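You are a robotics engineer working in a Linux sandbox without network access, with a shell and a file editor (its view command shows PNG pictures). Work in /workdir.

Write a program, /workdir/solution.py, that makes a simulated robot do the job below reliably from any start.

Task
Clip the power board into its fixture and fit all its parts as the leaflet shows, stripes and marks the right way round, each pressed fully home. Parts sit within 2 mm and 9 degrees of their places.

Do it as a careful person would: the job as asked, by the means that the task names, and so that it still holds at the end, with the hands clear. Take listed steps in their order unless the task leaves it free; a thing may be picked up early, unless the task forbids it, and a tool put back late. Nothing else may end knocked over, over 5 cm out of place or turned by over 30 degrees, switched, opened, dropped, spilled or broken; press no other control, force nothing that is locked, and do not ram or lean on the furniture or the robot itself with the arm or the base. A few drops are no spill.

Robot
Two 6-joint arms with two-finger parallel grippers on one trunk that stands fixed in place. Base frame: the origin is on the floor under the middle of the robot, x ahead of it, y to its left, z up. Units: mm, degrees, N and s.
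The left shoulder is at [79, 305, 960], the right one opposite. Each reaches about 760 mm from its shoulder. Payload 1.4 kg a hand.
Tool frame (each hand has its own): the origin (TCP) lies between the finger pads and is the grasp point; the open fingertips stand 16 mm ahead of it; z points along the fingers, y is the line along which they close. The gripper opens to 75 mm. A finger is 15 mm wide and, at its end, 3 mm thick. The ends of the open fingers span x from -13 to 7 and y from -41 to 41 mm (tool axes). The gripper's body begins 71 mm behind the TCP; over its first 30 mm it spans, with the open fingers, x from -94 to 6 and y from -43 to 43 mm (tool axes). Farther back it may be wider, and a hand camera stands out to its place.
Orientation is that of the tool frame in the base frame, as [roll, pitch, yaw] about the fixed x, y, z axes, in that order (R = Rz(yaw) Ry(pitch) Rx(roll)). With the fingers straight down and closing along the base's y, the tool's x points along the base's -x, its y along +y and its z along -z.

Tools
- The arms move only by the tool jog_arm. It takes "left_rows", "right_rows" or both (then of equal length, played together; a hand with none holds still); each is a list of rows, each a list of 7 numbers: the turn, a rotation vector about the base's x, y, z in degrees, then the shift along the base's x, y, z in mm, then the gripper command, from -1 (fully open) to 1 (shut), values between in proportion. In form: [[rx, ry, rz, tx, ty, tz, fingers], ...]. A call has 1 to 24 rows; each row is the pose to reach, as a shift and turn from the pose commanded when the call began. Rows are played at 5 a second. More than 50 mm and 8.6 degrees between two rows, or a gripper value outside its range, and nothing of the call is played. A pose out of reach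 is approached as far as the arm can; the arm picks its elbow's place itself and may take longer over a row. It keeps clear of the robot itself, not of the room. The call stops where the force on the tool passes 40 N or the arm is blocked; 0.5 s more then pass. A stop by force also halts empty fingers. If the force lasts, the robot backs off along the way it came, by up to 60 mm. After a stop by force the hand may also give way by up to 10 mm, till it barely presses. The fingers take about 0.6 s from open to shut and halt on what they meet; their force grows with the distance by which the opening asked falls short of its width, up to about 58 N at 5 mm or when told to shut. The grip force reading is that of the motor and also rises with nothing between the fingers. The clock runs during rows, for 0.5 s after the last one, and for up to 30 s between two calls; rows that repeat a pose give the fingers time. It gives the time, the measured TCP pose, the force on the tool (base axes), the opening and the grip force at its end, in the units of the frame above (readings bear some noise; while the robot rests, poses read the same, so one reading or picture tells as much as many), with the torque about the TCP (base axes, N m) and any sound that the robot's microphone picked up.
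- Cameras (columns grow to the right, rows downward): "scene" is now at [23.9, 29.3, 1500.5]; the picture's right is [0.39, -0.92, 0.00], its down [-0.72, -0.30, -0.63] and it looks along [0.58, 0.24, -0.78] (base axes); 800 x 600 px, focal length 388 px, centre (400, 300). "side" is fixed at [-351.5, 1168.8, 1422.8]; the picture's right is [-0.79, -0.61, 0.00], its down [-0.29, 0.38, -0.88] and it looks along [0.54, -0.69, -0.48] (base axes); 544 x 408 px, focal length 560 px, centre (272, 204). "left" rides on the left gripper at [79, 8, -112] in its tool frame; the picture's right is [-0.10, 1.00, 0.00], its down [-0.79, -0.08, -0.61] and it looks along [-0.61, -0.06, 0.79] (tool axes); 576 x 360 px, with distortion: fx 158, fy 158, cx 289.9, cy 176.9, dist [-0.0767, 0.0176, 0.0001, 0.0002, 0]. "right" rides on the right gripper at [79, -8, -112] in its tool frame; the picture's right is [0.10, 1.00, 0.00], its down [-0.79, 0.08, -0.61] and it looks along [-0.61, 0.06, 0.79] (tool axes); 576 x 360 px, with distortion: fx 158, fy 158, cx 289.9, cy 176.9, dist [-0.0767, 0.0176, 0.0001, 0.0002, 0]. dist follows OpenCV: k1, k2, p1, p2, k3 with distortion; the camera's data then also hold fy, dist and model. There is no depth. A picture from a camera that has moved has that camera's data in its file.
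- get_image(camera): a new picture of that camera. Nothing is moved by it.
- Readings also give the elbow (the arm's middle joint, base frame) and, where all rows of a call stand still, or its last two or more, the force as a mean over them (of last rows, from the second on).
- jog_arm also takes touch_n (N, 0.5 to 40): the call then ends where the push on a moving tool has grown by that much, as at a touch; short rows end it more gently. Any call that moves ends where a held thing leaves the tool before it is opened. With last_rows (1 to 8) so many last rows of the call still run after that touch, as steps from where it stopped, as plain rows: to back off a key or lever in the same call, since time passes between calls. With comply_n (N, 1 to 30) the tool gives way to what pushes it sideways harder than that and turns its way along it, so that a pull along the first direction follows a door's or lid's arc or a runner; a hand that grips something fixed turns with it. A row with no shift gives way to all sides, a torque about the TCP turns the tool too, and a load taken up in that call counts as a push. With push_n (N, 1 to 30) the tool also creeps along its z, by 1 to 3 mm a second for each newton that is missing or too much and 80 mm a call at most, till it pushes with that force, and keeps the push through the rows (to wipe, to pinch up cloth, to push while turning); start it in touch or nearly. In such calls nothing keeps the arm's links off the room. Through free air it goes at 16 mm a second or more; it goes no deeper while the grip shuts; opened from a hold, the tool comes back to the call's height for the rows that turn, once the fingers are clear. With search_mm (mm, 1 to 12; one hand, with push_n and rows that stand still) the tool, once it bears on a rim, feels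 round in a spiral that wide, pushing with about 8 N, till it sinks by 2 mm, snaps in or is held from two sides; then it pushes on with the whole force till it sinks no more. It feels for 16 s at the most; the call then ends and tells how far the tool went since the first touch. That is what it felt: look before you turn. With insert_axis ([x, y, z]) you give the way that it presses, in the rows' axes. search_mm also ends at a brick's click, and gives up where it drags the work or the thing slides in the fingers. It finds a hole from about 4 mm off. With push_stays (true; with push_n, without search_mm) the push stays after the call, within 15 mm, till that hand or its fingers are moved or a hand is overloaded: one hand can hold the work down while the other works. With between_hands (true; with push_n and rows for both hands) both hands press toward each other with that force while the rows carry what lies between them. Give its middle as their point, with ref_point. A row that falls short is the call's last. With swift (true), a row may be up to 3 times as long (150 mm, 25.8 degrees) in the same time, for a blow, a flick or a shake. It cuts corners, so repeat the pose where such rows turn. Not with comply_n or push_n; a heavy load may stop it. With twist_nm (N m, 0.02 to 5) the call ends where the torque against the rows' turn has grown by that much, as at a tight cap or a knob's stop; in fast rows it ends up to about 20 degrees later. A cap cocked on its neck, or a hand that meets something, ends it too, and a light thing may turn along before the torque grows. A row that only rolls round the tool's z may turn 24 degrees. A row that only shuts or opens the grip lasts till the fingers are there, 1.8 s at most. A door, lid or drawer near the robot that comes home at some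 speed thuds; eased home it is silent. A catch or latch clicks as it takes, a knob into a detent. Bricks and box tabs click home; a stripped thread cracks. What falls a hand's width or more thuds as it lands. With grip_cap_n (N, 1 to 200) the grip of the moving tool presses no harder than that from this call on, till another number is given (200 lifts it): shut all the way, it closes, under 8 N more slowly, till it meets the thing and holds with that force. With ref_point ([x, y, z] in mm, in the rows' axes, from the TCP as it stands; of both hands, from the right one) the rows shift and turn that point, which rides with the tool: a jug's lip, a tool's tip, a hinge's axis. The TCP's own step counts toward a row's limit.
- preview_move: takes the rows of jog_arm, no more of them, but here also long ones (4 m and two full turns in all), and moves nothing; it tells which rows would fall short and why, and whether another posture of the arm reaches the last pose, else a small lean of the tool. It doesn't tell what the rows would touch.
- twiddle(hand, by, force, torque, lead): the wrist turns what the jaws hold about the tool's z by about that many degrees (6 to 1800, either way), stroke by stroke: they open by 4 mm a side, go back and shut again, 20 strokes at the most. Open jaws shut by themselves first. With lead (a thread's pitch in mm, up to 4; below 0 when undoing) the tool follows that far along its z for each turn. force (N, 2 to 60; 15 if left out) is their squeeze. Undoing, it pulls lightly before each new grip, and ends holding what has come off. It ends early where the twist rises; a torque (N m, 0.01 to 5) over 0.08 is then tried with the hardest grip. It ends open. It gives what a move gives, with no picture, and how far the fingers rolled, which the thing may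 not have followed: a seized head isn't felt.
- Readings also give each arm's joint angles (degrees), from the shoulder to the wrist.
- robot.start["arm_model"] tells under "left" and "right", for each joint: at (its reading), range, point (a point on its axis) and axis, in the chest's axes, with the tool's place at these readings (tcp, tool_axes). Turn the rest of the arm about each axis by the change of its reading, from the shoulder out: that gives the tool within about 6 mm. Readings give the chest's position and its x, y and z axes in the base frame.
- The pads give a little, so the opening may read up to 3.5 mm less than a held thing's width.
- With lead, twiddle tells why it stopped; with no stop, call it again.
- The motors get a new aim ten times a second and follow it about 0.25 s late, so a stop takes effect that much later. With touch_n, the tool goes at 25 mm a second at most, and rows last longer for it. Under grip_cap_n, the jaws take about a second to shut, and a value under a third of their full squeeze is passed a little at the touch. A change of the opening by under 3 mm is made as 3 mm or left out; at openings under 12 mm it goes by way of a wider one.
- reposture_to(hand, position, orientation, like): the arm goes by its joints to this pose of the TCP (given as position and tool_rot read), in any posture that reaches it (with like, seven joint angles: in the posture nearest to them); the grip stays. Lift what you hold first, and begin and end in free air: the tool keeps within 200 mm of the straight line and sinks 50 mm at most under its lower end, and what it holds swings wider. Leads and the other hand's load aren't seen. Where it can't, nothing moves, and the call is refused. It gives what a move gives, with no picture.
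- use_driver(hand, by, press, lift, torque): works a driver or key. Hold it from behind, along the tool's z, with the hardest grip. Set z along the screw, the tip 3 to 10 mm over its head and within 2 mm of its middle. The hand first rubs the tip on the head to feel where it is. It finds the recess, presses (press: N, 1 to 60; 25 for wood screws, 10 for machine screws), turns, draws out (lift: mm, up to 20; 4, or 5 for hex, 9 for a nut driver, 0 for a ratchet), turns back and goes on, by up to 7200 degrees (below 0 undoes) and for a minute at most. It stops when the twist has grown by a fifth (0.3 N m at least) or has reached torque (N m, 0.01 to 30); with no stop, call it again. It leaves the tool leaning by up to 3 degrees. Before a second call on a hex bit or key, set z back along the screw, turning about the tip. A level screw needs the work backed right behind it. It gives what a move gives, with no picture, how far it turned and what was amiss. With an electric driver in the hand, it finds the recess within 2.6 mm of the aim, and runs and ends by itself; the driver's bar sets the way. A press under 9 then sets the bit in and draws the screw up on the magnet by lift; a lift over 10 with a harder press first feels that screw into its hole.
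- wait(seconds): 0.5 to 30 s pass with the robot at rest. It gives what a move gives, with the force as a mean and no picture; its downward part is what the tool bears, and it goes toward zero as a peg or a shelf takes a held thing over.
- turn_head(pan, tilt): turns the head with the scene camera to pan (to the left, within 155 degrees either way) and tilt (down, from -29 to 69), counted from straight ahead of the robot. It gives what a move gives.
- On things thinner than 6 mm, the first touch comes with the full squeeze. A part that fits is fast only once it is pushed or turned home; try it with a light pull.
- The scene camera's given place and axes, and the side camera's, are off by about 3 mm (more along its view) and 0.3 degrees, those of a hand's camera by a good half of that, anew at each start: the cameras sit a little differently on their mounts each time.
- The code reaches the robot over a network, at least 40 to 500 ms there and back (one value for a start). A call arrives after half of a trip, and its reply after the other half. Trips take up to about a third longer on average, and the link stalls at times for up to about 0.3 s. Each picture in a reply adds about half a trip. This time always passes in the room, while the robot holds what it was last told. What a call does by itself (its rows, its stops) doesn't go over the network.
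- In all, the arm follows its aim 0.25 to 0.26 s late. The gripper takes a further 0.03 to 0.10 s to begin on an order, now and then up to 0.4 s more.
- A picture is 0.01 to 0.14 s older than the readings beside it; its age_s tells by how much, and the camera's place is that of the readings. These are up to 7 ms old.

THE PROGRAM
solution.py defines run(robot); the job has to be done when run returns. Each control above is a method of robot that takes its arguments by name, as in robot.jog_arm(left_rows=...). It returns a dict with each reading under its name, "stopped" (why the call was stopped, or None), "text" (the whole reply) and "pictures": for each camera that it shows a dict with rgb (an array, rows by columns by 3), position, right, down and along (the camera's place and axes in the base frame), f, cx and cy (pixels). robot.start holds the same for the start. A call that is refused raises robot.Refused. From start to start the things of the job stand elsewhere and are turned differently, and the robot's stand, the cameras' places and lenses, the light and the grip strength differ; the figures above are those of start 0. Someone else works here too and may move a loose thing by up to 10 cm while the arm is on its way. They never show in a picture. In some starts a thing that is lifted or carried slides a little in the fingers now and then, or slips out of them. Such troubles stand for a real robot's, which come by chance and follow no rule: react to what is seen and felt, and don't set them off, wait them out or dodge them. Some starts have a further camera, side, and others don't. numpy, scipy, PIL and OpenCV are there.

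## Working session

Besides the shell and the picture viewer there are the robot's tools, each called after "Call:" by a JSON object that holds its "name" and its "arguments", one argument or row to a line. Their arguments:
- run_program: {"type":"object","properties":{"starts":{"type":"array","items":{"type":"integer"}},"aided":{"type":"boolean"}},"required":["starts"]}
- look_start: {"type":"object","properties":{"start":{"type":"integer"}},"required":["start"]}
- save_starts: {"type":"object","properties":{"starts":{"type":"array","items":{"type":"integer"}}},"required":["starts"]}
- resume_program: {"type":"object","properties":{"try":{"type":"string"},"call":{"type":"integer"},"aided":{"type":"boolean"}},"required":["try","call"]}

Start 0 reads:
t: 0.0
left_position: [237.4, 356.6, 956.9]
left_tool_rot: [179.5, 0.0, 179.3]
left_force: [-0.1, -0.1, 0.4]
left_torque: [0.0, 0.04, -0.01]
left_finger_gap: 75.0
left_grasp_force: 0.2
left_joint angles: [-13.8, -9.4, 0.0, 118.5, 70.9, 90.5, -14.6]
left_elbow: [36.8, 294.0, 1220.1]
right_position: [315.4, -349.1, 953.1]
right_tool_rot: [-179.4, -0.8, 179.9]
right_force: [-0.2, -0.8, -0.4]
right_torque: [-0.02, -0.02, -0.03]
right_finger_gap: 75.0
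right_grasp_force: 0.0
right_joint angles: [-9.0, 7.8, 0.0, 102.5, 70.4, 90.7, -8.8]
right_elbow: [115.0, -308.9, 1222.0]
chest position: [0.2, -0.0, 960.0]
chest axes: [[1.0, 0.0, 0.0], [0.0, 1.0, 0.0], [0.0, 0.0, 1.0]]
head pan, tilt: [22.8, 51.2]
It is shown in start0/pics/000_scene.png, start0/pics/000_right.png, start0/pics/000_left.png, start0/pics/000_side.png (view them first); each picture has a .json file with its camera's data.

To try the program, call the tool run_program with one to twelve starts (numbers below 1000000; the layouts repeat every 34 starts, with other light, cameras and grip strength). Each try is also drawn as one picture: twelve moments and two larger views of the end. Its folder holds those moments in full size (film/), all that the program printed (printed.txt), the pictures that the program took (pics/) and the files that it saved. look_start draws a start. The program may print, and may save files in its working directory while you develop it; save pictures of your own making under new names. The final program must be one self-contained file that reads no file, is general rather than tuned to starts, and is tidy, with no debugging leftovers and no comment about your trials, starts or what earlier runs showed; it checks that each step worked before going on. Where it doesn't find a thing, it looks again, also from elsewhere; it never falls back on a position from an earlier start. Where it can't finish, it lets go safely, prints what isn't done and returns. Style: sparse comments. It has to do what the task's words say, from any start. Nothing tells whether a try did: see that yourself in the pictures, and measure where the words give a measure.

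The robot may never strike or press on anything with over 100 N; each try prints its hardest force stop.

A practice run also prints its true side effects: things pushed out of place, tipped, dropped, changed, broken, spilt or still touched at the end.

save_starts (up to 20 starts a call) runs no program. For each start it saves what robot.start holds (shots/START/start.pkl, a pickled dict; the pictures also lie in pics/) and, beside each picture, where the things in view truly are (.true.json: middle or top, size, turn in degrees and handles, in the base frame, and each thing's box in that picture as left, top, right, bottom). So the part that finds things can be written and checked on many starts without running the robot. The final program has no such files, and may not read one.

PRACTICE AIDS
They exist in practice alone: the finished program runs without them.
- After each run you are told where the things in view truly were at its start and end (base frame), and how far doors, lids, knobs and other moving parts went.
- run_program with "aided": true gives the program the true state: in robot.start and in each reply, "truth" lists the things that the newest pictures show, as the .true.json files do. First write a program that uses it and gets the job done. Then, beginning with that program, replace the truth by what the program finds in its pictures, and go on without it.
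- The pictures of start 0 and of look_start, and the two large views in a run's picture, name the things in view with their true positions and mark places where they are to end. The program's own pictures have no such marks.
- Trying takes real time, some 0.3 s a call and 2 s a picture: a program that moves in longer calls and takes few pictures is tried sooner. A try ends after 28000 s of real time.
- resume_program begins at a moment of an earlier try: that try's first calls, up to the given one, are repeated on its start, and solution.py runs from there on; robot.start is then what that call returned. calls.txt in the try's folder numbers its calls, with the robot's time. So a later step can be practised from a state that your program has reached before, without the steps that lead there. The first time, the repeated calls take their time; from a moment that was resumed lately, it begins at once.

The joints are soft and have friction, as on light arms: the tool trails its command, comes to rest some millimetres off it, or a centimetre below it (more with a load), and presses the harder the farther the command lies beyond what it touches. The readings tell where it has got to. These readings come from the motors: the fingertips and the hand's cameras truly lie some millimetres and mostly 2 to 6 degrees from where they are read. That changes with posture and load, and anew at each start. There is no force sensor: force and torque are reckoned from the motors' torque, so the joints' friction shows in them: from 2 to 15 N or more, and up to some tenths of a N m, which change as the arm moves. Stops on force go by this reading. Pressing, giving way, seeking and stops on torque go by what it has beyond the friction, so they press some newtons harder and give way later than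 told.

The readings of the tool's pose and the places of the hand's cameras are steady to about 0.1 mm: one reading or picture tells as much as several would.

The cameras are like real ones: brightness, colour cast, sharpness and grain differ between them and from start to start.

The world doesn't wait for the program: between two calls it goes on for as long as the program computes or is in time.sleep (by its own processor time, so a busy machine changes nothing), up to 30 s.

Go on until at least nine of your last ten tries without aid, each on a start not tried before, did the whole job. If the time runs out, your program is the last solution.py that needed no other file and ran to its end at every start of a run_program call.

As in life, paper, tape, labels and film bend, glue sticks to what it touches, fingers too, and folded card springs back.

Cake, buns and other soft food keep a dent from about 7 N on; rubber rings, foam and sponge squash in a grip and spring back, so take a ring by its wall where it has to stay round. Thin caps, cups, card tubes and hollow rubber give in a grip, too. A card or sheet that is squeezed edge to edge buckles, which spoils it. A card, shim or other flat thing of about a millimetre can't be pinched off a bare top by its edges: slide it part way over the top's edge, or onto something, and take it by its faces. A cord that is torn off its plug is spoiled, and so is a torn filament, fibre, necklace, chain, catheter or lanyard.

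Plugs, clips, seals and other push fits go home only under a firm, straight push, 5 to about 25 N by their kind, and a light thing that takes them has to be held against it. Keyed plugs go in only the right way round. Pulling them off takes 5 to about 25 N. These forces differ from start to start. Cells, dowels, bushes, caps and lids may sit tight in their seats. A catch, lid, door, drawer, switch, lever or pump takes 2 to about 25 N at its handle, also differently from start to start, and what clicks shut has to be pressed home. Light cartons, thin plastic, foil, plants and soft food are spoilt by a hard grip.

```bash
cd /workdir; ls -laR . | head -50; cat start0/pics/*.json; nproc; free -g; python3 -c "import cv2, scipy, numpy; print(cv2.__version__, scipy.__version__, numpy.__version__)"
```

```text
.:
total 16
drwxr-xr-x  4 agent agent 4096 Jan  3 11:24 .
drwxr-xr-x 22 root  root  4096 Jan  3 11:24 ..
drwxr-xr-x  2 agent agent 4096 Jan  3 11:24 pics
drwxr-xr-x  3 agent agent 4096 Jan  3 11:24 start0

./pics:
total 8
drwxr-xr-x 2 agent agent 4096 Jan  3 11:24 .
drwxr-xr-x 4 agent agent 4096 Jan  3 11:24 ..

./start0:
total 12
drwxr-xr-x 3 agent agent 4096 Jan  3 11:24 .
drwxr-xr-x 4 agent agent 4096 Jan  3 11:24 ..
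drwxr-xr-x 2 agent agent 4096 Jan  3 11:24 pics

./start0/pics:
total 1628
drwxr-xr-x 2 agent agent   4096 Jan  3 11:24 .
drwxr-xr-x 3 agent agent   4096 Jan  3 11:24 ..
-rw-r--r-- 1 agent agent    275 Jan  1  1970 000_left.json
-rw-r--r-- 1 agent agent 304863 Jan  1  1970 000_left.png
-rw-r--r-- 1 agent agent    275 Jan  1  1970 000_right.json
-rw-r--r-- 1 agent agent 247126 Jan  1  1970 000_right.png
-rw-r--r-- 1 agent agent    193 Jan  1  1970 000_scene.json
-rw-r--r-- 1 agent agent 742683 Jan  1  1970 000_scene.png
-rw-r--r-- 1 agent agent    198 Jan  1  1970 000_side.json
-rw-r--r-- 1 agent agent 339552 Jan  1  1970 000_side.png
{"position": [158.4, 364.2, 1069.0], "right": [0.1111, 0.9938, 0.0091], "down": [0.7858, -0.0935, 0.6114], "along": [0.6085, -0.0608, -0.7912], "f": 158.0, "cx": 289.9, "cy": 176.9, "fy": 158.0, "dist": [-0.0767, 0.0176, 0.0001, 0.0002, 0], "model": "radial", "age_s": 0.021}{"position": [238.6, -355.2, 1066.2], "right": [-0.0946, 0.9955, -0.0088], "down": [0.7951, 0.0809, 0.601], "along": [0.5989, 0.0498, -0.7993], "f": 158.0, "cx": 289.9, "cy": 176.9, "fy": 158.0, "dist": [-0.0767, 0.0176, 0.0001, 0.0002, 0], "model": "radial", "age_s": 0.052}{"position": [23.9, 29.3, 1500.5], "right": [0.3867, -0.9222, 0.0], "down": [-0.719, -0.3015, -0.6262], "along": [0.5774, 0.2421, -0.7797], "f": 388.0, "cx": 400.0, "cy": 300.0, "age_s": 0.032}{"position": [-351.5, 1168.8, 1422.8], "right": [-0.7906, -0.6123, 0.0], "down": [-0.2948, 0.3806, -0.8765], "along": [0.5367, -0.693, -0.4814], "f": 560.5, "cx": 272.0, "cy": 204.0, "age_s": 0.097}2
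               total        used        free      shared  buff/cache   available
Mem:               3           0           3           0           0           3
Swap:              0           0           0
4.12.0 1.16.1 2.3.5
```

View /workdir/start0/pics/000_scene.png

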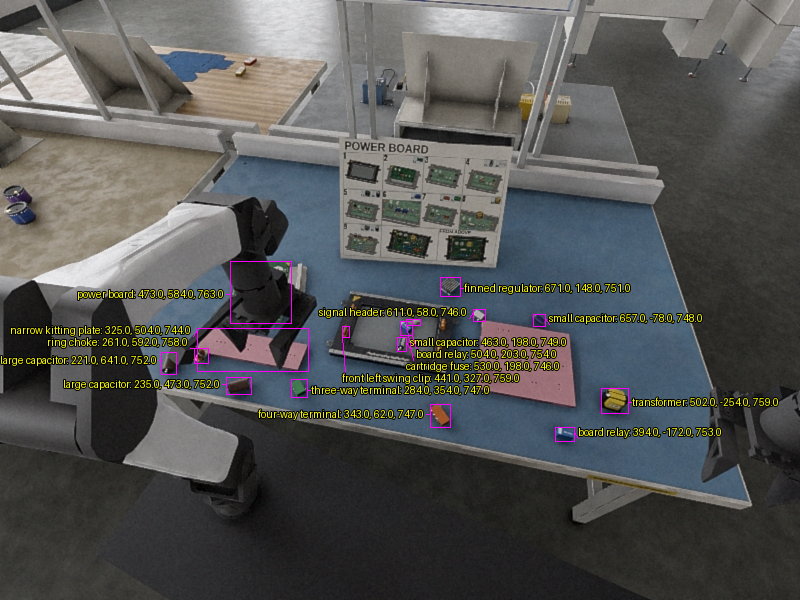

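View /workdir/start0/pics/000_right.png

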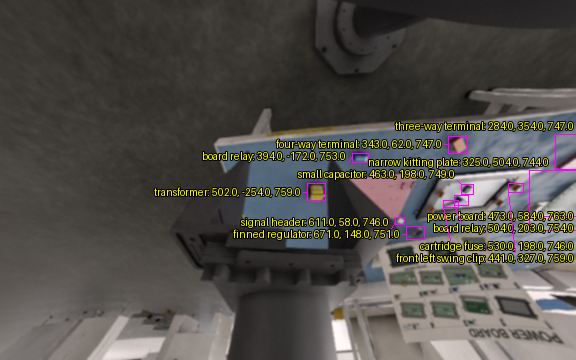

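View /workdir/start0/pics/000_left.png

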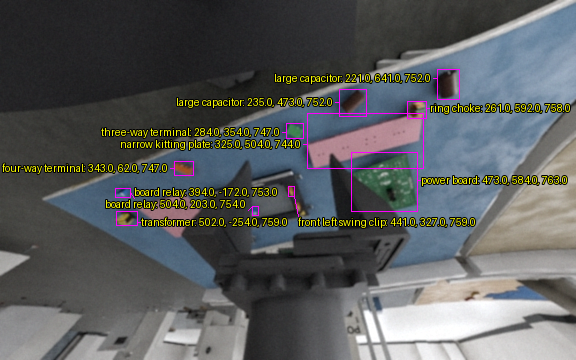

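View /workdir/start0/pics/000_side.png

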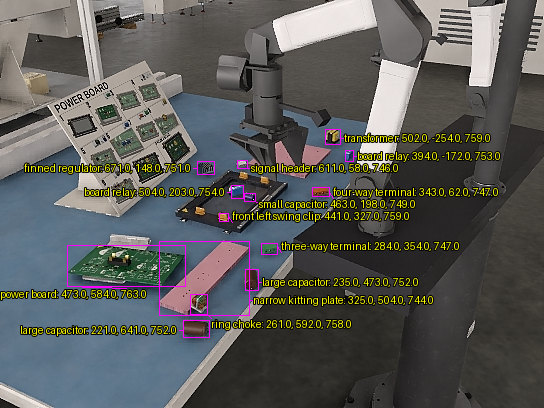

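Call:
{"name": "save_starts", "arguments": {
  "starts": [0,1,2,3,4,5,6,7,8,9,10,11,12,13,14,15,16,17,18,19]
}}

```text
shots/0: start.pkl, pics/000_scene.true.json, pics/000_right.true.json, pics/000_left.true.json, pics/000_side.true.json
shots/1: start.pkl, pics/000_scene.true.json, pics/000_right.true.json, pics/000_left.true.json, pics/000_side.true.json
shots/2: start.pkl, pics/000_scene.true.json, pics/000_right.true.json, pics/000_left.true.json, pics/000_side.true.json
shots/3: start.pkl, pics/000_scene.true.json, pics/000_right.true.json, pics/000_left.true.json, pics/000_side.true.json
shots/4: start.pkl, pics/000_scene.true.json, pics/000_right.true.json, pics/000_left.true.json, pics/000_side.true.json
shots/5: start.pkl, pics/000_scene.true.json, pics/000_right.true.json, pics/000_left.true.json, pics/000_side.true.json
shots/6: start.pkl, pics/000_scene.true.json, pics/000_right.true.json, pics/000_left.true.json, pics/000_side.true.json
shots/7: start.pkl, pics/000_scene.true.json, pics/000_right.true.json, pics/000_left.true.json, pics/000_side.true.json
shots/8: start.pkl, pics/000_scene.true.json, pics/000_right.true.json, pics/000_left.true.json, pics/000_side.true.json
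shots/9: start.pkl, pics/000_scene.true.json, pics/000_right.true.json, pics/000_left.true.json, pics/000_side.true.json
shots/10: start.pkl, pics/000_scene.true.json, pics/000_right.true.json, pics/000_left.true.json, pics/000_side.true.json
shots/11: start.pkl, pics/000_scene.true.json, pics/000_right.true.json, pics/000_left.true.json, pics/000_side.true.json
shots/12: start.pkl, pics/000_scene.true.json, pics/000_right.true.json, pics/000_left.true.json, pics/000_side.true.json
shots/13: start.pkl, pics/000_scene.true.json, pics/000_right.true.json, pics/000_left.true.json, pics/000_side.true.json
shots/14: start.pkl, pics/000_scene.true.json, pics/000_right.true.json, pics/000_left.true.json, pics/000_side.true.json
shots/15: start.pkl, pics/000_scene.true.json, pics/000_right.true.json, pics/000_left.true.json, pics/000_side.true.json
shots/16: start.pkl, pics/000_scene.true.json, pics/000_right.true.json, pics/000_left.true.json, pics/000_side.true.json
shots/17: start.pkl, pics/000_scene.true.json, pics/000_right.true.json, pics/000_left.true.json, pics/000_side.true.json
shots/18: start.pkl, pics/000_scene.true.json, pics/000_right.true.json, pics/000_left.true.json, pics/000_side.true.json
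shots/19: start.pkl, pics/000_scene.true.json, pics/000_right.true.json, pics/000_left.true.json, pics/000_side.true.json
```

Call:
{"name": "look_start", "arguments": {
  "start": 1
}}

```text
t: 0.0
left_position: [259.3, 79.6, 995.7]
left_tool_rot: [-179.2, -0.3, 179.7]
left_force: [0.3, 0.9, 0.0]
left_torque: [0.0, -0.02, 0.02]
left_finger_gap: 74.9
left_grasp_force: 0.0
left_joint angles: [41.8, 12.2, 0.0, 87.5, 80.0, 89.2, 41.5]
left_elbow: [116.1, 249.0, 1217.9]
right_position: [356.4, -225.6, 957.3]
right_tool_rot: [179.6, 0.0, 180.0]
right_force: [0.4, 0.8, -0.5]
right_torque: [0.01, 0.0, 0.02]
right_finger_gap: 74.9
right_grasp_force: 0.0
right_joint angles: [12.1, 16.8, 0.0, 90.4, 72.7, 89.6, 12.1]
right_elbow: [153.9, -279.9, 1212.9]
chest position: [0.1, -0.1, 959.9]
chest axes: [[1.0, 0.0001, 0.0], [-0.0001, 1.0, 0.0], [0.0, 0.0, 1.0]]
head pan, tilt: [-8.8, 60.8]
pictures: runs/002_start1/pics/000_scene.png, runs/002_start1/pics/000_right.png, runs/002_start1/pics/000_left.png, runs/002_start1/pics/000_side.png
```

```bash
cd /workdir; ls shots/0 shots/0/pics; cat shots/0/pics/000_scene.true.json | python3 -m json.tool --compact; python3 -c "
import pickle
d=pickle.load(open('shots/0/start.pkl','rb'))
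for k,v in d.items():
    if k=='pictures':
        for c,p in v.items(): print(c,{a:(b if a!='rgb' else b.shape) for a,b in p.items()})
    else: print(k,repr(v))
"
```

```text
shots/0:
pics
start.pkl

shots/0/pics:
000_left.json
000_left.png
000_left.true.json
000_right.json
000_right.png
000_right.true.json
000_scene.json
000_scene.png
000_scene.true.json
000_side.json
000_side.png
000_side.true.json
{"time_s":0.0,"things":[{"name":"power board","centre":[473.0,584.0,763.0],"size":[200.0,130.0,21.0],"yaw":-154.0,"tilt":7,"foot_top_z":[744.0,782.0],"box":[230,261,291,323]},{"name":"signal header","centre":[611.0,58.0,746.0],"size":[14.0,24.0,20.0],"yaw":-21.0,"tilt":70,"foot_top_z":[736.0,756.0],"box":[473,309,485,321]},{"name":"small capacitor","centre":[463.0,198.0,749.0],"size":[16.0,16.0,30.0],"yaw":99.0,"tilt":90,"foot_top_z":[738.0,760.0],"box":[397,337,406,351]},{"name":"small capacitor","centre":[657.0,-78.0,748.0],"size":[16.0,16.0,30.0],"yaw":151.0,"tilt":90,"foot_top_z":[740.0,756.0],"box":[533,314,545,326]},{"name":"board relay","centre":[504.0,203.0,754.0],"size":[29.0,13.0,26.0],"yaw":-111.0,"tilt":0,"foot_top_z":[741.0,767.0],"box":[400,321,412,335]},{"name":"board relay","centre":[394.0,-172.0,753.0],"size":[29.0,13.0,26.0],"yaw":-86.0,"tilt":0,"foot_top_z":[740.0,765.0],"box":[555,427,574,441]},{"name":"ring choke","centre":[261.0,592.0,758.0],"size":[26.0,18.0,33.0],"yaw":-173.0,"tilt":10,"foot_top_z":[739.0,776.0],"box":[194,348,208,363]},{"name":"transformer","centre":[502.0,-254.0,759.0],"size":[42.0,35.0,38.0],"yaw":-86.0,"tilt":0,"foot_top_z":[740.0,777.0],"box":[601,388,628,413]},{"name":"three-way terminal","centre":[284.0,354.0,747.0],"size":[30.0,14.0,24.0],"yaw":-124.0,"tilt":90,"foot_top_z":[740.0,754.0],"box":[291,379,307,397]},{"name":"four-way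 terminal","centre":[343.0,62.0,747.0],"size":[40.0,14.0,24.0],"yaw":-125.0,"tilt":90,"foot_top_z":[740.0,754.0],"box":[430,404,450,427]},{"name":"large capacitor","centre":[221.0,641.0,752.0],"size":[25.0,25.0,46.0],"yaw":151.0,"tilt":90,"foot_top_z":[740.0,765.0],"box":[161,352,176,374]},{"name":"large capacitor","centre":[235.0,473.0,752.0],"size":[25.0,25.0,46.0],"yaw":72.0,"tilt":90,"foot_top_z":[740.0,765.0],"box":[226,377,251,394]},{"name":"finned regulator","centre":[671.0,148.0,751.0],"size":[34.0,23.0,44.0],"yaw":-112.0,"tilt":90,"foot_top_z":[740.0,763.0],"box":[440,277,460,296]},{"name":"cartridge fuse","centre":[530.0,198.0,746.0],"size":[38.0,10.0,10.0],"yaw":-50.0,"tilt":150,"foot_top_z":[740.0,753.0],"box":[406,319,420,325]},{"name":"narrow kitting plate","centre":[325.0,504.0,744.0],"size":[240.0,64.0,9.0],"yaw":-79.0,"tilt":0,"foot_top_z":[740.0,749.0],"box":[197,328,308,371]},{"name":"front left swing clip","centre":[441.0,327.0,759.0],"handles":[[440.0,327.0,762.0]],"moves":"turns","axis":[0.0,0.0,1.0],"pivot":[444.0,328.0,752.0],"now":0.0,"shut_open":[0.0,90.0],"box":[342,326,349,337]}]}
stopped None
text 't: 0.0\nleft_position: [237.4, 356.6, 956.9]\nleft_tool_rot: [179.5, 0.0, 179.3]\nleft_force: [-0.1, -0.1, 0.4]\nleft_torque: [0.0, 0.04, -0.01]\nleft_finger_gap: 75.0\nleft_grasp_force: 0.2\nleft_joint angles: [-13.8, -9.4, 0.0, 118.5, 70.9, 90.5, -14.6]\nleft_elbow: [36.8, 294.0, 1220.1]\nright_position: [315.4, -349.1, 953.1]\nright_tool_rot: [-179.4, -0.8, 179.9]\nright_force: [-0.2, -0.8, -0.4]\nright_torque: [-0.02, -0.02, -0.03]\nright_finger_gap: 75.0\nright_grasp_force: 0.0\nright_joint angles: [-9.0, 7.8, 0.0, 102.5, 70.4, 90.7, -8.8]\nright_elbow: [115.0, -308.9, 1222.0]\nchest position: [0.2, -0.0, 960.0]\nchest axes: [[1.0, 0.0, 0.0],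 [0.0, 1.0, 0.0], [0.0, 0.0, 1.0]]\nhead pan, tilt: [22.8, 51.2]'
t 0.0
left_position [237.4, 356.6, 956.9]
left_tool_rot [179.5, 0.0, 179.3]
left_force [-0.1, -0.1, 0.4]
left_torque [0.0, 0.04, -0.01]
left_finger_gap 75.0
left_grasp_force 0.2
left_joint angles [-13.8, -9.4, 0.0, 118.5, 70.9, 90.5, -14.6]
left_elbow [36.8, 294.0, 1220.1]
right_position [315.4, -349.1, 953.1]
right_tool_rot [-179.4, -0.8, 179.9]
right_force [-0.2, -0.8, -0.4]
right_torque [-0.02, -0.02, -0.03]
right_finger_gap 75.0
right_grasp_force 0.0
right_joint angles [-9.0, 7.8, 0.0, 102.5, 70.4, 90.7, -8.8]
right_elbow [115.0, -308.9, 1222.0]
chest position [0.2, -0.0, 960.0]
chest axes [[1.0, 0.0, 0.0], [0.0, 1.0, 0.0], [0.0, 0.0, 1.0]]
head pan, tilt [22.8, 51.2]
scene {'position': array([  23.9,   29.3, 1500.5]), 'right': array([ 0.3867, -0.9222,  0.    ]), 'down': array([-0.719 , -0.3015, -0.6262]), 'along': array([ 0.5774,  0.2421, -0.7797]), 'f': 388.0, 'cx': 400.0, 'cy': 300.0, 'age_s': 0.032, 'rgb': (600, 800, 3)}
right {'position': array([ 238.6, -355.2, 1066.2]), 'right': array([-0.0946,  0.9955, -0.0088]), 'down': array([0.7951, 0.0809, 0.601 ]), 'along': array([ 0.5989,  0.0498, -0.7993]), 'f': 158.0, 'cx': 289.9, 'cy': 176.9, 'fy': 158.0, 'dist': array([-0.0767,  0.0176,  0.0001,  0.0002,  0.    ]), 'model': 'radial', 'age_s': 0.052, 'rgb': (360, 576, 3)}
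left {'position': array([ 158.4,  364.2, 1069. ]), 'right': array([0.1111, 0.9938, 0.0091]), 'down': array([ 0.7858, -0.0935,  0.6114]), 'along': array([ 0.6085, -0.0608, -0.7912]), 'f': 158.0, 'cx': 289.9, 'cy': 176.9, 'fy': 158.0, 'dist': array([-0.0767,  0.0176,  0.0001,  0.0002,  0.    ]), 'model': 'radial', 'age_s': 0.021, 'rgb': (360, 576, 3)}
side {'position': array([-351.5, 1168.8, 1422.8]), 'right': array([-0.7906, -0.6123,  0.    ]), 'down': array([-0.2948,  0.3806, -0.8765]), 'along': array([ 0.5367, -0.693 , -0.4814]), 'f': 560.5, 'cx': 272.0, 'cy': 204.0, 'age_s': 0.097, 'rgb': (408, 544, 3)}
arm_model {'left': {'at': [-13.85, -9.42, 0.0, 118.47, 70.85, 90.49, -14.58], 'range': [[-148.0, 173.0], [-88.0, 118.0], [0.0, 0.0], [2.0, 175.0], [-88.0, 88.0], [2.0, 178.0], [-118.0, 118.0]], 'point': [[60.0, 300.0, -40.9], [79.4, 304.8, 0.0], [79.4, 304.8, 0.0], [37.5, 294.4, 260.4], [281.3, 354.5, 237.2], [319.8, 364.0, 163.3], [281.4, 354.9, 127.9]], 'axis': [[0.0, 0.0, -1.0], [-0.2393, 0.9709, 0.0], [0.0, 0.0, 0.0], [-0.2393, 0.9709, 0.0], [-0.2393, 0.9709, 0.0], [0.9709, 0.2393, 0.0018], [0.0003, -0.0088, 1.0]], 'slides': [False, False, False, False, False, False, False], 'tcp': [237.4, 356.6, -3.1], 'tool_axes': [[-0.9999, 0.0127, 0.0005], [0.0127, 0.9999, 0.0088], [-0.0003, 0.0088, -1.0]]}, 'right': {'at': [-8.96, 7.75, 0.0, 102.53, 70.38, 90.71, -8.82], 'range': [[-148.0, 173.0], [-88.0, 118.0], [0.0, 0.0], [2.0, 175.0], [-88.0, 88.0], [2.0, 178.0], [-118.0, 118.0]], 'point': [[60.0, -300.0, -40.9], [79.8, -303.1, 0.0], [79.8, -303.1, 0.0], [114.9, -308.6, 261.6], [362.5, -347.7, 232.9], [400.6, -353.7, 158.5], [361.2, -348.0, 123.6]], 'axis': [[0.0, 0.0, 1.0], [0.1558, 0.9878, 0.0], [0.0, 0.0, 0.0], [0.1558, 0.9878, 0.0], [0.1558, 0.9878, 0.0], [-0.9877, 0.1558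, 0.0116], [-0.0134, -0.0105, -0.9999]], 'slides': [False, False, False, False, False, False, False], 'tcp': [315.4, -349.2, -6.8], 'tool_axes': [[-0.9999, 0.0024, 0.0134], [0.0023, 0.9999, -0.0105], [-0.0134, -0.0105, -0.9999]]}}
```

View /workdir/runs/002_start1/pics/000_scene.png

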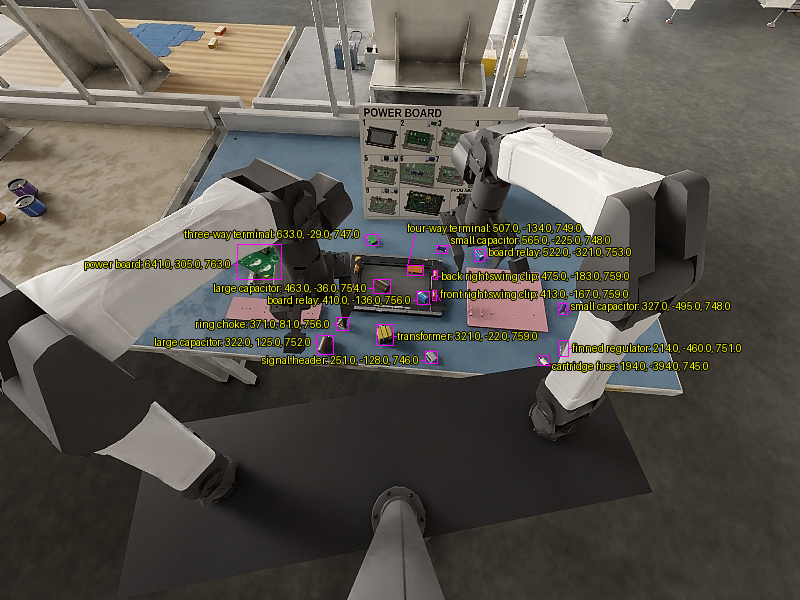

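Call:
{"name": "save_starts", "arguments": {
  "starts": [20,21,22,23,24,25,26,27,28,29,30,31,32,33,34,35,36,37,38,39]
}}

```text
shots/20: start.pkl, pics/000_scene.true.json, pics/000_right.true.json, pics/000_left.true.json, pics/000_side.true.json
shots/21: start.pkl, pics/000_scene.true.json, pics/000_right.true.json, pics/000_left.true.json, pics/000_side.true.json
shots/22: start.pkl, pics/000_scene.true.json, pics/000_right.true.json, pics/000_left.true.json, pics/000_side.true.json
shots/23: start.pkl, pics/000_scene.true.json, pics/000_right.true.json, pics/000_left.true.json, pics/000_side.true.json
shots/24: start.pkl, pics/000_scene.true.json, pics/000_right.true.json, pics/000_left.true.json, pics/000_side.true.json
shots/25: start.pkl, pics/000_scene.true.json, pics/000_right.true.json, pics/000_left.true.json, pics/000_side.true.json
shots/26: start.pkl, pics/000_scene.true.json, pics/000_right.true.json, pics/000_left.true.json, pics/000_side.true.json
shots/27: start.pkl, pics/000_scene.true.json, pics/000_right.true.json, pics/000_left.true.json, pics/000_side.true.json
shots/28: start.pkl, pics/000_scene.true.json, pics/000_right.true.json, pics/000_left.true.json, pics/000_side.true.json
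shots/29: start.pkl, pics/000_scene.true.json, pics/000_right.true.json, pics/000_left.true.json, pics/000_side.true.json
shots/30: start.pkl, pics/000_scene.true.json, pics/000_right.true.json, pics/000_left.true.json, pics/000_side.true.json
shots/31: start.pkl, pics/000_scene.true.json, pics/000_right.true.json, pics/000_left.true.json, pics/000_side.true.json
shots/32: start.pkl, pics/000_scene.true.json, pics/000_right.true.json, pics/000_left.true.json, pics/000_side.true.json
shots/33: start.pkl, pics/000_scene.true.json, pics/000_right.true.json, pics/000_left.true.json, pics/000_side.true.json
shots/34: start.pkl, pics/000_scene.true.json, pics/000_right.true.json, pics/000_left.true.json, pics/000_side.true.json
shots/35: start.pkl, pics/000_scene.true.json, pics/000_right.true.json, pics/000_left.true.json, pics/000_side.true.json
shots/36: start.pkl, pics/000_scene.true.json, pics/000_right.true.json, pics/000_left.true.json, pics/000_side.true.json
shots/37: start.pkl, pics/000_scene.true.json, pics/000_right.true.json, pics/000_left.true.json, pics/000_side.true.json
shots/38: start.pkl, pics/000_scene.true.json, pics/000_right.true.json, pics/000_left.true.json, pics/000_side.true.json
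shots/39: start.pkl, pics/000_scene.true.json, pics/000_right.true.json, pics/000_left.true.json, pics/000_side.true.json
```

```bash
cd /workdir; cat > tab.py <<'E'
import json,glob,sys,pickle
def truth(s):
    T={}
    for c in ['scene','left','right','side']:
        try: d=json.load(open(f'shots/{s}/pics/000_{c}.true.json'))
        except: continue
        for t in d['things']:
            T.setdefault((t['name'],tuple(t.get('centre',t.get('top',[])))),t)
    return list(T.values())
if __name__=='__main__':
  for s in map(int,sys.argv[1:]):
    d=pickle.load(open(f'shots/{s}/start.pkl','rb'))
    print('==',s,list(d['pictures']),d['chest position'],d['head pan, tilt'],d['pictures']['scene']['f'],d['pictures']['scene']['rgb'].shape,d['pictures']['scene']['position'], d['pictures']['left']['f'],d['pictures']['left']['rgb'].shape)
    for t in sorted(truth(s),key=lambda t:t['name']):
        print('  ',t['name'],{k:v for k,v in t.items() if k not in('name','box')})
E
python3 tab.py 1 2 3 4 34 35
```

```text
== 1 ['scene', 'right', 'left', 'side'] [0.1, -0.1, 959.9] [-8.8, 60.8] 316.5 (600, 800, 3) [  18.9  -10.1 1488.5] 158.0 (360, 576, 3)
   back right swing clip {'centre': [475.0, -183.0, 759.0], 'handles': [[475.0, -183.0, 762.0]], 'moves': 'turns', 'axis': [0.0, 0.0, 1.0], 'pivot': [471.0, -182.0, 752.0], 'now': 0.0, 'shut_open': [0.0, 90.0]}
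   board relay {'centre': [522.0, -321.0, 753.0], 'size': [29.0, 13.0, 26.0], 'yaw': 16.0, 'tilt': 0, 'foot_top_z': [740.0, 765.0]}
   board relay {'centre': [410.0, -136.0, 756.0], 'size': [29.0, 13.0, 26.0], 'yaw': -145.0, 'tilt': 7, 'foot_top_z': [741.0, 770.0]}
   cartridge fuse {'centre': [194.0, -394.0, 745.0], 'size': [38.0, 10.0, 10.0], 'yaw': -160.0, 'tilt': 0, 'foot_top_z': [740.0, 750.0]}
   finned regulator {'centre': [214.0, -460.0, 751.0], 'size': [34.0, 23.0, 44.0], 'yaw': -119.0, 'tilt': 90, 'foot_top_z': [740.0, 763.0]}
   four-way terminal {'centre': [507.0, -134.0, 749.0], 'size': [40.0, 14.0, 24.0], 'yaw': -108.0, 'tilt': 98, 'foot_top_z': [741.0, 758.0]}
   front right swing clip {'centre': [413.0, -167.0, 759.0], 'handles': [[413.0, -167.0, 762.0]], 'moves': 'turns', 'axis': [0.0, 0.0, -1.0], 'pivot': [417.0, -168.0, 752.0], 'now': 0.0, 'shut_open': [0.0, 90.0]}
   large capacitor {'centre': [322.0, 125.0, 752.0], 'size': [25.0, 25.0, 46.0], 'yaw': -65.0, 'tilt': 90, 'foot_top_z': [740.0, 765.0]}
   large capacitor {'centre': [463.0, -36.0, 754.0], 'size': [25.0, 25.0, 46.0], 'yaw': 150.0, 'tilt': 90, 'foot_top_z': [741.0, 766.0]}
   power board {'centre': [641.0, 305.0, 763.0], 'size': [200.0, 130.0, 21.0], 'yaw': 50.0, 'tilt': 11, 'foot_top_z': [740.0, 787.0]}
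   ring choke {'centre': [371.0, 81.0, 756.0], 'size': [26.0, 18.0, 33.0], 'yaw': -137.0, 'tilt': 0, 'foot_top_z': [740.0, 773.0]}
   signal header {'centre': [251.0, -128.0, 746.0], 'size': [14.0, 24.0, 20.0], 'yaw': 116.0, 'tilt': 70, 'foot_top_z': [736.0, 756.0]}
   small capacitor {'centre': [327.0, -495.0, 748.0], 'size': [16.0, 16.0, 30.0], 'yaw': 49.0, 'tilt': 90, 'foot_top_z': [738.0, 757.0]}
   small capacitor {'centre': [565.0, -225.0, 748.0], 'size': [16.0, 16.0, 30.0], 'yaw': -29.0, 'tilt': 90, 'foot_top_z': [738.0, 757.0]}
   three-way terminal {'centre': [633.0, -29.0, 747.0], 'size': [30.0, 14.0, 24.0], 'yaw': -152.0, 'tilt': 90, 'foot_top_z': [740.0, 754.0]}
   transformer {'centre': [321.0, -22.0, 759.0], 'size': [42.0, 35.0, 38.0], 'yaw': -173.0, 'tilt': 0, 'foot_top_z': [740.0, 777.0]}
== 2 ['scene', 'right', 'left', 'side'] [-0.1, 0.0, 960.0] [4.2, 61.4] 326.2 (600, 800, 3) [  18.8    4.7 1487.9] 158.0 (360, 576, 3)
   board relay {'centre': [412.0, -99.0, 753.0], 'size': [29.0, 13.0, 26.0], 'yaw': -104.0, 'tilt': 0, 'foot_top_z': [740.0, 765.0]}
   board relay {'centre': [576.0, -382.0, 753.0], 'size': [29.0, 13.0, 26.0], 'yaw': -93.0, 'tilt': 0, 'foot_top_z': [740.0, 765.0]}
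   cartridge fuse {'centre': [347.0, 111.0, 761.0], 'size': [38.0, 10.0, 10.0], 'yaw': -106.0, 'tilt': 0, 'foot_top_z': [756.0, 766.0]}
   finned regulator {'centre': [268.0, -275.0, 751.0], 'size': [34.0, 23.0, 44.0], 'yaw': -75.0, 'tilt': 90, 'foot_top_z': [740.0, 763.0]}
   four-way terminal {'centre': [573.0, 20.0, 747.0], 'size': [40.0, 14.0, 24.0], 'yaw': 79.0, 'tilt': 90, 'foot_top_z': [740.0, 754.0]}
   front left swing clip {'centre': [401.0, 185.0, 759.0], 'handles': [[401.0, 184.0, 762.0]], 'moves': 'turns', 'axis': [0.0, 0.0, 1.0], 'pivot': [405.0, 185.0, 752.0], 'now': 0.0, 'shut_open': [0.0, 90.0]}
   front right swing clip {'centre': [408.0, -33.0, 759.0], 'handles': [[408.0, -33.0, 762.0]], 'moves': 'turns', 'axis': [0.0, 0.0, -1.0], 'pivot': [412.0, -33.0, 752.0], 'now': 0.0, 'shut_open': [0.0, 90.0]}
   large capacitor {'centre': [430.0, 102.0, 754.0], 'size': [25.0, 25.0, 46.0], 'yaw': -80.0, 'tilt': 90, 'foot_top_z': [741.0, 766.0]}
   large capacitor {'centre': [243.0, 272.0, 752.0], 'size': [25.0, 25.0, 46.0], 'yaw': 82.0, 'tilt': 90, 'foot_top_z': [740.0, 765.0]}
   power board {'centre': [473.0, 330.0, 767.0], 'size': [200.0, 130.0, 21.0], 'yaw': 65.0, 'tilt': 0, 'foot_top_z': [756.0, 777.0]}
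   ring choke {'centre': [260.0, 61.0, 756.0], 'size': [26.0, 18.0, 33.0], 'yaw': 105.0, 'tilt': 0, 'foot_top_z': [740.0, 773.0]}
   signal header {'centre': [305.0, -77.0, 746.0], 'size': [14.0, 24.0, 20.0], 'yaw': -134.0, 'tilt': 70, 'foot_top_z': [736.0, 756.0]}
   small capacitor {'centre': [694.0, -66.0, 748.0], 'size': [16.0, 16.0, 30.0], 'yaw': -51.0, 'tilt': 90, 'foot_top_z': [738.0, 757.0]}
   small capacitor {'centre': [608.0, -194.0, 748.0], 'size': [16.0, 16.0, 30.0], 'yaw': 1.0, 'tilt': 90, 'foot_top_z': [738.0, 757.0]}
   three-way terminal {'centre': [224.0, 409.0, 747.0], 'size': [30.0, 14.0, 24.0], 'yaw': 72.0, 'tilt': 90, 'foot_top_z': [740.0, 754.0]}
   transformer {'centre': [337.0, -352.0, 759.0], 'size': [42.0, 35.0, 38.0], 'yaw': -155.0, 'tilt': 0, 'foot_top_z': [740.0, 777.0]}
== 3 ['scene', 'right', 'left', 'side'] [-0.1, 0.0, 960.0] [14.4, 61.9] 332.1 (600, 800, 3) [  16.4   16.  1487.4] 158.0 (360, 576, 3)
   back right swing clip {'centre': [496.0, -73.0, 759.0], 'handles': [[496.0, -73.0, 762.0]], 'moves': 'turns', 'axis': [0.0, 0.0, 1.0], 'pivot': [492.0, -72.0, 752.0], 'now': 0.0, 'shut_open': [0.0, 90.0]}
   board relay {'centre': [342.0, -17.0, 753.0], 'size': [29.0, 13.0, 26.0], 'yaw': -155.0, 'tilt': 0, 'foot_top_z': [740.0, 765.0]}
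   board relay {'centre': [296.0, 7.0, 753.0], 'size': [29.0, 13.0, 26.0], 'yaw': -69.0, 'tilt': 0, 'foot_top_z': [740.0, 765.0]}
   cartridge fuse {'centre': [311.0, 142.0, 745.0], 'size': [38.0, 10.0, 10.0], 'yaw': -15.0, 'tilt': 0, 'foot_top_z': [740.0, 750.0]}
   finned regulator {'centre': [252.0, -155.0, 751.0], 'size': [34.0, 23.0, 44.0], 'yaw': -143.0, 'tilt': 90, 'foot_top_z': [740.0, 763.0]}
   four-way terminal {'centre': [610.0, -257.0, 747.0], 'size': [40.0, 14.0, 24.0], 'yaw': 53.0, 'tilt': 90, 'foot_top_z': [740.0, 754.0]}
   front right swing clip {'centre': [433.0, -65.0, 759.0], 'handles': [[433.0, -65.0, 762.0]], 'moves': 'turns', 'axis': [0.0, 0.0, -1.0], 'pivot': [437.0, -65.0, 752.0], 'now': 0.0, 'shut_open': [0.0, 90.0]}
   large capacitor {'centre': [553.0, 226.0, 752.0], 'size': [25.0, 25.0, 46.0], 'yaw': -32.0, 'tilt': 90, 'foot_top_z': [740.0, 765.0]}
   large capacitor {'centre': [320.0, 254.0, 752.0], 'size': [25.0, 25.0, 46.0], 'yaw': 11.0, 'tilt': 90, 'foot_top_z': [740.0, 765.0]}
   power board {'centre': [589.0, 427.0, 765.0], 'size': [200.0, 130.0, 21.0], 'yaw': 32.0, 'tilt': 10, 'foot_top_z': [740.0, 789.0]}
   ring choke {'centre': [362.0, 179.0, 756.0], 'size': [26.0, 18.0, 33.0], 'yaw': -123.0, 'tilt': 0, 'foot_top_z': [740.0, 773.0]}
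   signal header {'centre': [287.0, -270.0, 746.0], 'size': [14.0, 24.0, 20.0], 'yaw': 52.0, 'tilt': 70, 'foot_top_z': [736.0, 756.0]}
   small capacitor {'centre': [435.0, -20.0, 749.0], 'size': [16.0, 16.0, 30.0], 'yaw': -1.0, 'tilt': 90, 'foot_top_z': [740.0, 759.0]}
   small capacitor {'centre': [565.0, -189.0, 748.0], 'size': [16.0, 16.0, 30.0], 'yaw': -28.0, 'tilt': 90, 'foot_top_z': [740.0, 756.0]}
   three-way terminal {'centre': [336.0, 513.0, 747.0], 'size': [30.0, 14.0, 24.0], 'yaw': 170.0, 'tilt': 90, 'foot_top_z': [740.0, 754.0]}
   transformer {'centre': [509.0, 22.0, 760.0], 'size': [42.0, 35.0, 38.0], 'yaw': -133.0, 'tilt': 0, 'foot_top_z': [741.0, 779.0]}
== 4 ['scene', 'right', 'left', 'side'] [-0.1, -0.1, 960.0] [-7.5, 64.5] 350.2 (600, 800, 3) [  14.8   -8.  1484.5] 158.0 (360, 576, 3)
   board relay {'centre': [199.0, -202.0, 753.0], 'size': [29.0, 13.0, 26.0], 'yaw': -128.0, 'tilt': 0, 'foot_top_z': [740.0, 765.0]}
   board relay {'centre': [484.0, -227.0, 753.0], 'size': [29.0, 13.0, 26.0], 'yaw': -66.0, 'tilt': 0, 'foot_top_z': [740.0, 765.0]}
   cartridge fuse {'centre': [407.0, -60.0, 757.0], 'size': [38.0, 10.0, 10.0], 'yaw': -103.0, 'tilt': 0, 'foot_top_z': [752.0, 762.0]}
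   finned regulator {'centre': [508.0, -148.0, 751.0], 'size': [34.0, 23.0, 44.0], 'yaw': -59.0, 'tilt': 90, 'foot_top_z': [740.0, 763.0]}
   four-way terminal {'centre': [217.0, -79.0, 747.0], 'size': [40.0, 14.0, 24.0], 'yaw': -34.0, 'tilt': 90, 'foot_top_z': [740.0, 754.0]}
   front left swing clip {'centre': [423.0, 169.0, 759.0], 'handles': [[423.0, 169.0, 762.0]], 'moves': 'turns', 'axis': [0.0, 0.0, 1.0], 'pivot': [427.0, 169.0, 752.0], 'now': 0.0, 'shut_open': [0.0, 90.0]}
   front right swing clip {'centre': [375.0, -43.0, 759.0], 'handles': [[374.0, -43.0, 762.0]], 'moves': 'turns', 'axis': [0.0, 0.0, -1.0], 'pivot': [378.0, -44.0, 752.0], 'now': 0.0, 'shut_open': [0.0, 90.0]}
   large capacitor {'centre': [479.0, 225.0, 752.0], 'size': [25.0, 25.0, 46.0], 'yaw': 23.0, 'tilt': 90, 'foot_top_z': [740.0, 765.0]}
   large capacitor {'centre': [465.0, 94.0, 754.0], 'size': [25.0, 25.0, 46.0], 'yaw': 126.0, 'tilt': 90, 'foot_top_z': [739.0, 768.0]}
   power board {'centre': [605.0, 404.0, 766.0], 'size': [200.0, 130.0, 21.0], 'yaw': -110.0, 'tilt': 10, 'foot_top_z': [740.0, 792.0]}
   ring choke {'centre': [581.0, 189.0, 756.0], 'size': [26.0, 18.0, 33.0], 'yaw': -68.0, 'tilt': 0, 'foot_top_z': [740.0, 773.0]}
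   signal header {'centre': [460.0, -381.0, 746.0], 'size': [14.0, 24.0, 20.0], 'yaw': 174.0, 'tilt': 70, 'foot_top_z': [736.0, 756.0]}
   small capacitor {'centre': [443.0, -20.0, 749.0], 'size': [16.0, 16.0, 30.0], 'yaw': 24.0, 'tilt': 90, 'foot_top_z': [740.0, 759.0]}
   small capacitor {'centre': [415.0, 34.0, 749.0], 'size': [16.0, 16.0, 30.0], 'yaw': 60.0, 'tilt': 90, 'foot_top_z': [740.0, 759.0]}
   three-way terminal {'centre': [299.0, 253.0, 747.0], 'size': [30.0, 14.0, 24.0], 'yaw': -106.0, 'tilt': 90, 'foot_top_z': [740.0, 754.0]}
   transformer {'centre': [359.0, -411.0, 759.0], 'size': [42.0, 35.0, 38.0], 'yaw': 85.0, 'tilt': 0, 'foot_top_z': [740.0, 777.0]}
== 34 ['scene', 'right', 'left', 'side'] [-0.0, -0.0, 959.9] [27.4, 50.4] 341.2 (600, 800, 3) [  21.9   35.3 1501.6] 158.0 (360, 576, 3)
   board relay {'centre': [504.0, 203.0, 754.0], 'size': [29.0, 13.0, 26.0], 'yaw': -111.0, 'tilt': 0, 'foot_top_z': [741.0, 767.0]}
   board relay {'centre': [394.0, -172.0, 753.0], 'size': [29.0, 13.0, 26.0], 'yaw': -86.0, 'tilt': 0, 'foot_top_z': [740.0, 765.0]}
   cartridge fuse {'centre': [530.0, 198.0, 746.0], 'size': [38.0, 10.0, 10.0], 'yaw': -50.0, 'tilt': 150, 'foot_top_z': [740.0, 753.0]}
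   finned regulator {'centre': [671.0, 148.0, 751.0], 'size': [34.0, 23.0, 44.0], 'yaw': -112.0, 'tilt': 90, 'foot_top_z': [740.0, 763.0]}
   four-way terminal {'centre': [343.0, 62.0, 747.0], 'size': [40.0, 14.0, 24.0], 'yaw': -125.0, 'tilt': 90, 'foot_top_z': [740.0, 754.0]}
   front left swing clip {'centre': [440.0, 327.0, 759.0], 'handles': [[440.0, 327.0, 762.0]], 'moves': 'turns', 'axis': [0.0, 0.0, 1.0], 'pivot': [444.0, 328.0, 752.0], 'now': 0.0, 'shut_open': [0.0, 90.0]}
   large capacitor {'centre': [221.0, 641.0, 752.0], 'size': [25.0, 25.0, 46.0], 'yaw': 151.0, 'tilt': 90, 'foot_top_z': [740.0, 765.0]}
   large capacitor {'centre': [235.0, 473.0, 752.0], 'size': [25.0, 25.0, 46.0], 'yaw': 72.0, 'tilt': 90, 'foot_top_z': [740.0, 765.0]}
   narrow kitting plate {'centre': [325.0, 504.0, 744.0], 'size': [240.0, 64.0, 9.0], 'yaw': -79.0, 'tilt': 0, 'foot_top_z': [740.0, 749.0]}
   power board {'centre': [473.0, 585.0, 763.0], 'size': [200.0, 130.0, 21.0], 'yaw': -154.0, 'tilt': 7, 'foot_top_z': [744.0, 782.0]}
   ring choke {'centre': [261.0, 592.0, 758.0], 'size': [26.0, 18.0, 33.0], 'yaw': -173.0, 'tilt': 10, 'foot_top_z': [739.0, 776.0]}
   signal header {'centre': [611.0, 58.0, 746.0], 'size': [14.0, 24.0, 20.0], 'yaw': -21.0, 'tilt': 70, 'foot_top_z': [736.0, 756.0]}
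   small capacitor {'centre': [463.0, 199.0, 749.0], 'size': [16.0, 16.0, 30.0], 'yaw': 99.0, 'tilt': 90, 'foot_top_z': [738.0, 760.0]}
   small capacitor {'centre': [657.0, -78.0, 748.0], 'size': [16.0, 16.0, 30.0], 'yaw': 151.0, 'tilt': 90, 'foot_top_z': [740.0, 756.0]}
   three-way terminal {'centre': [283.0, 354.0, 747.0], 'size': [30.0, 14.0, 24.0], 'yaw': -124.0, 'tilt': 90, 'foot_top_z': [740.0, 754.0]}
   transformer {'centre': [503.0, -254.0, 759.0], 'size': [42.0, 35.0, 38.0], 'yaw': -86.0, 'tilt': 0, 'foot_top_z': [740.0, 777.0]}
== 35 ['scene', 'right', 'left', 'side'] [0.2, -0.0, 960.1] [-14.8, 60.9] 363.6 (600, 800, 3) [  17.4  -16.7 1488.5] 158.0 (360, 576, 3)
   board relay {'centre': [522.0, -321.0, 753.0], 'size': [29.0, 13.0, 26.0], 'yaw': 16.0, 'tilt': 0, 'foot_top_z': [740.0, 765.0]}
   board relay {'centre': [410.0, -136.0, 756.0], 'size': [29.0, 13.0, 26.0], 'yaw': -145.0, 'tilt': 7, 'foot_top_z': [741.0, 770.0]}
   cartridge fuse {'centre': [194.0, -394.0, 745.0], 'size': [38.0, 10.0, 10.0], 'yaw': -160.0, 'tilt': 0, 'foot_top_z': [740.0, 750.0]}
   finned regulator {'centre': [214.0, -460.0, 751.0], 'size': [34.0, 23.0, 44.0], 'yaw': -119.0, 'tilt': 90, 'foot_top_z': [740.0, 763.0]}
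   four-way terminal {'centre': [507.0, -134.0, 749.0], 'size': [40.0, 14.0, 24.0], 'yaw': -108.0, 'tilt': 98, 'foot_top_z': [741.0, 758.0]}
   front left swing clip {'centre': [466.0, 44.0, 759.0], 'handles': [[466.0, 44.0, 762.0]], 'moves': 'turns', 'axis': [0.0, 0.0, 1.0], 'pivot': [470.0, 43.0, 752.0], 'now': 0.0, 'shut_open': [0.0, 90.0]}
   large capacitor {'centre': [322.0, 125.0, 752.0], 'size': [25.0, 25.0, 46.0], 'yaw': -65.0, 'tilt': 90, 'foot_top_z': [740.0, 765.0]}
   large capacitor {'centre': [463.0, -36.0, 754.0], 'size': [25.0, 25.0, 46.0], 'yaw': 150.0, 'tilt': 90, 'foot_top_z': [741.0, 766.0]}
   narrow kitting plate {'centre': [437.0, 253.0, 744.0], 'size': [240.0, 64.0, 9.0], 'yaw': -104.0, 'tilt': 0, 'foot_top_z': [740.0, 749.0]}
   power board {'centre': [641.0, 305.0, 763.0], 'size': [200.0, 130.0, 21.0], 'yaw': 50.0, 'tilt': 11, 'foot_top_z': [740.0, 787.0]}
   ring choke {'centre': [371.0, 81.0, 756.0], 'size': [26.0, 18.0, 33.0], 'yaw': -137.0, 'tilt': 0, 'foot_top_z': [740.0, 773.0]}
   signal header {'centre': [251.0, -128.0, 746.0], 'size': [14.0, 24.0, 20.0], 'yaw': 116.0, 'tilt': 70, 'foot_top_z': [736.0, 756.0]}
   small capacitor {'centre': [327.0, -495.0, 748.0], 'size': [16.0, 16.0, 30.0], 'yaw': 49.0, 'tilt': 90, 'foot_top_z': [738.0, 757.0]}
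   small capacitor {'centre': [565.0, -225.0, 748.0], 'size': [16.0, 16.0, 30.0], 'yaw': -29.0, 'tilt': 90, 'foot_top_z': [738.0, 757.0]}
   three-way terminal {'centre': [633.0, -29.0, 747.0], 'size': [30.0, 14.0, 24.0], 'yaw': -152.0, 'tilt': 90, 'foot_top_z': [740.0, 754.0]}
   transformer {'centre': [321.0, -22.0, 759.0], 'size': [42.0, 35.0, 38.0], 'yaw': -173.0, 'tilt': 0, 'foot_top_z': [740.0, 777.0]}
```

```bash
cd /workdir; cat > mont.py <<'E'
import sys,cv2,numpy as np
def mont(files,out,cols=3,scale=1.0):
    ims=[cv2.imread(f) if isinstance(f,str) else f for f in files]
    ims=[cv2.resize(i,None,fx=scale,fy=scale,interpolation=cv2.INTER_AREA if scale<1 else cv2.INTER_CUBIC) for i in ims]
    h=max(i.shape[0] for i in ims);w=max(i.shape[1] for i in ims)
    rows=(len(ims)+cols-1)//cols
    M=np.zeros((rows*h,cols*w,3),np.uint8)
    for k,i in enumerate(ims):
        M[k//cols*h:k//cols*h+i.shape[0],k%cols*w:k%cols*w+i.shape[1]]=i
    cv2.imwrite(out,M)
if __name__=='__main__':
    mont(sys.argv[4:],sys.argv[1],int(sys.argv[2]),float(sys.argv[3]))
E
mkdir -p v; python3 mont.py v/m.png 3 0.8 $(for i in 2 3 4 5 6 7 8 9 10; do echo shots/$i/pics/000_scene.png; done)
```

```text
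(no output)
```

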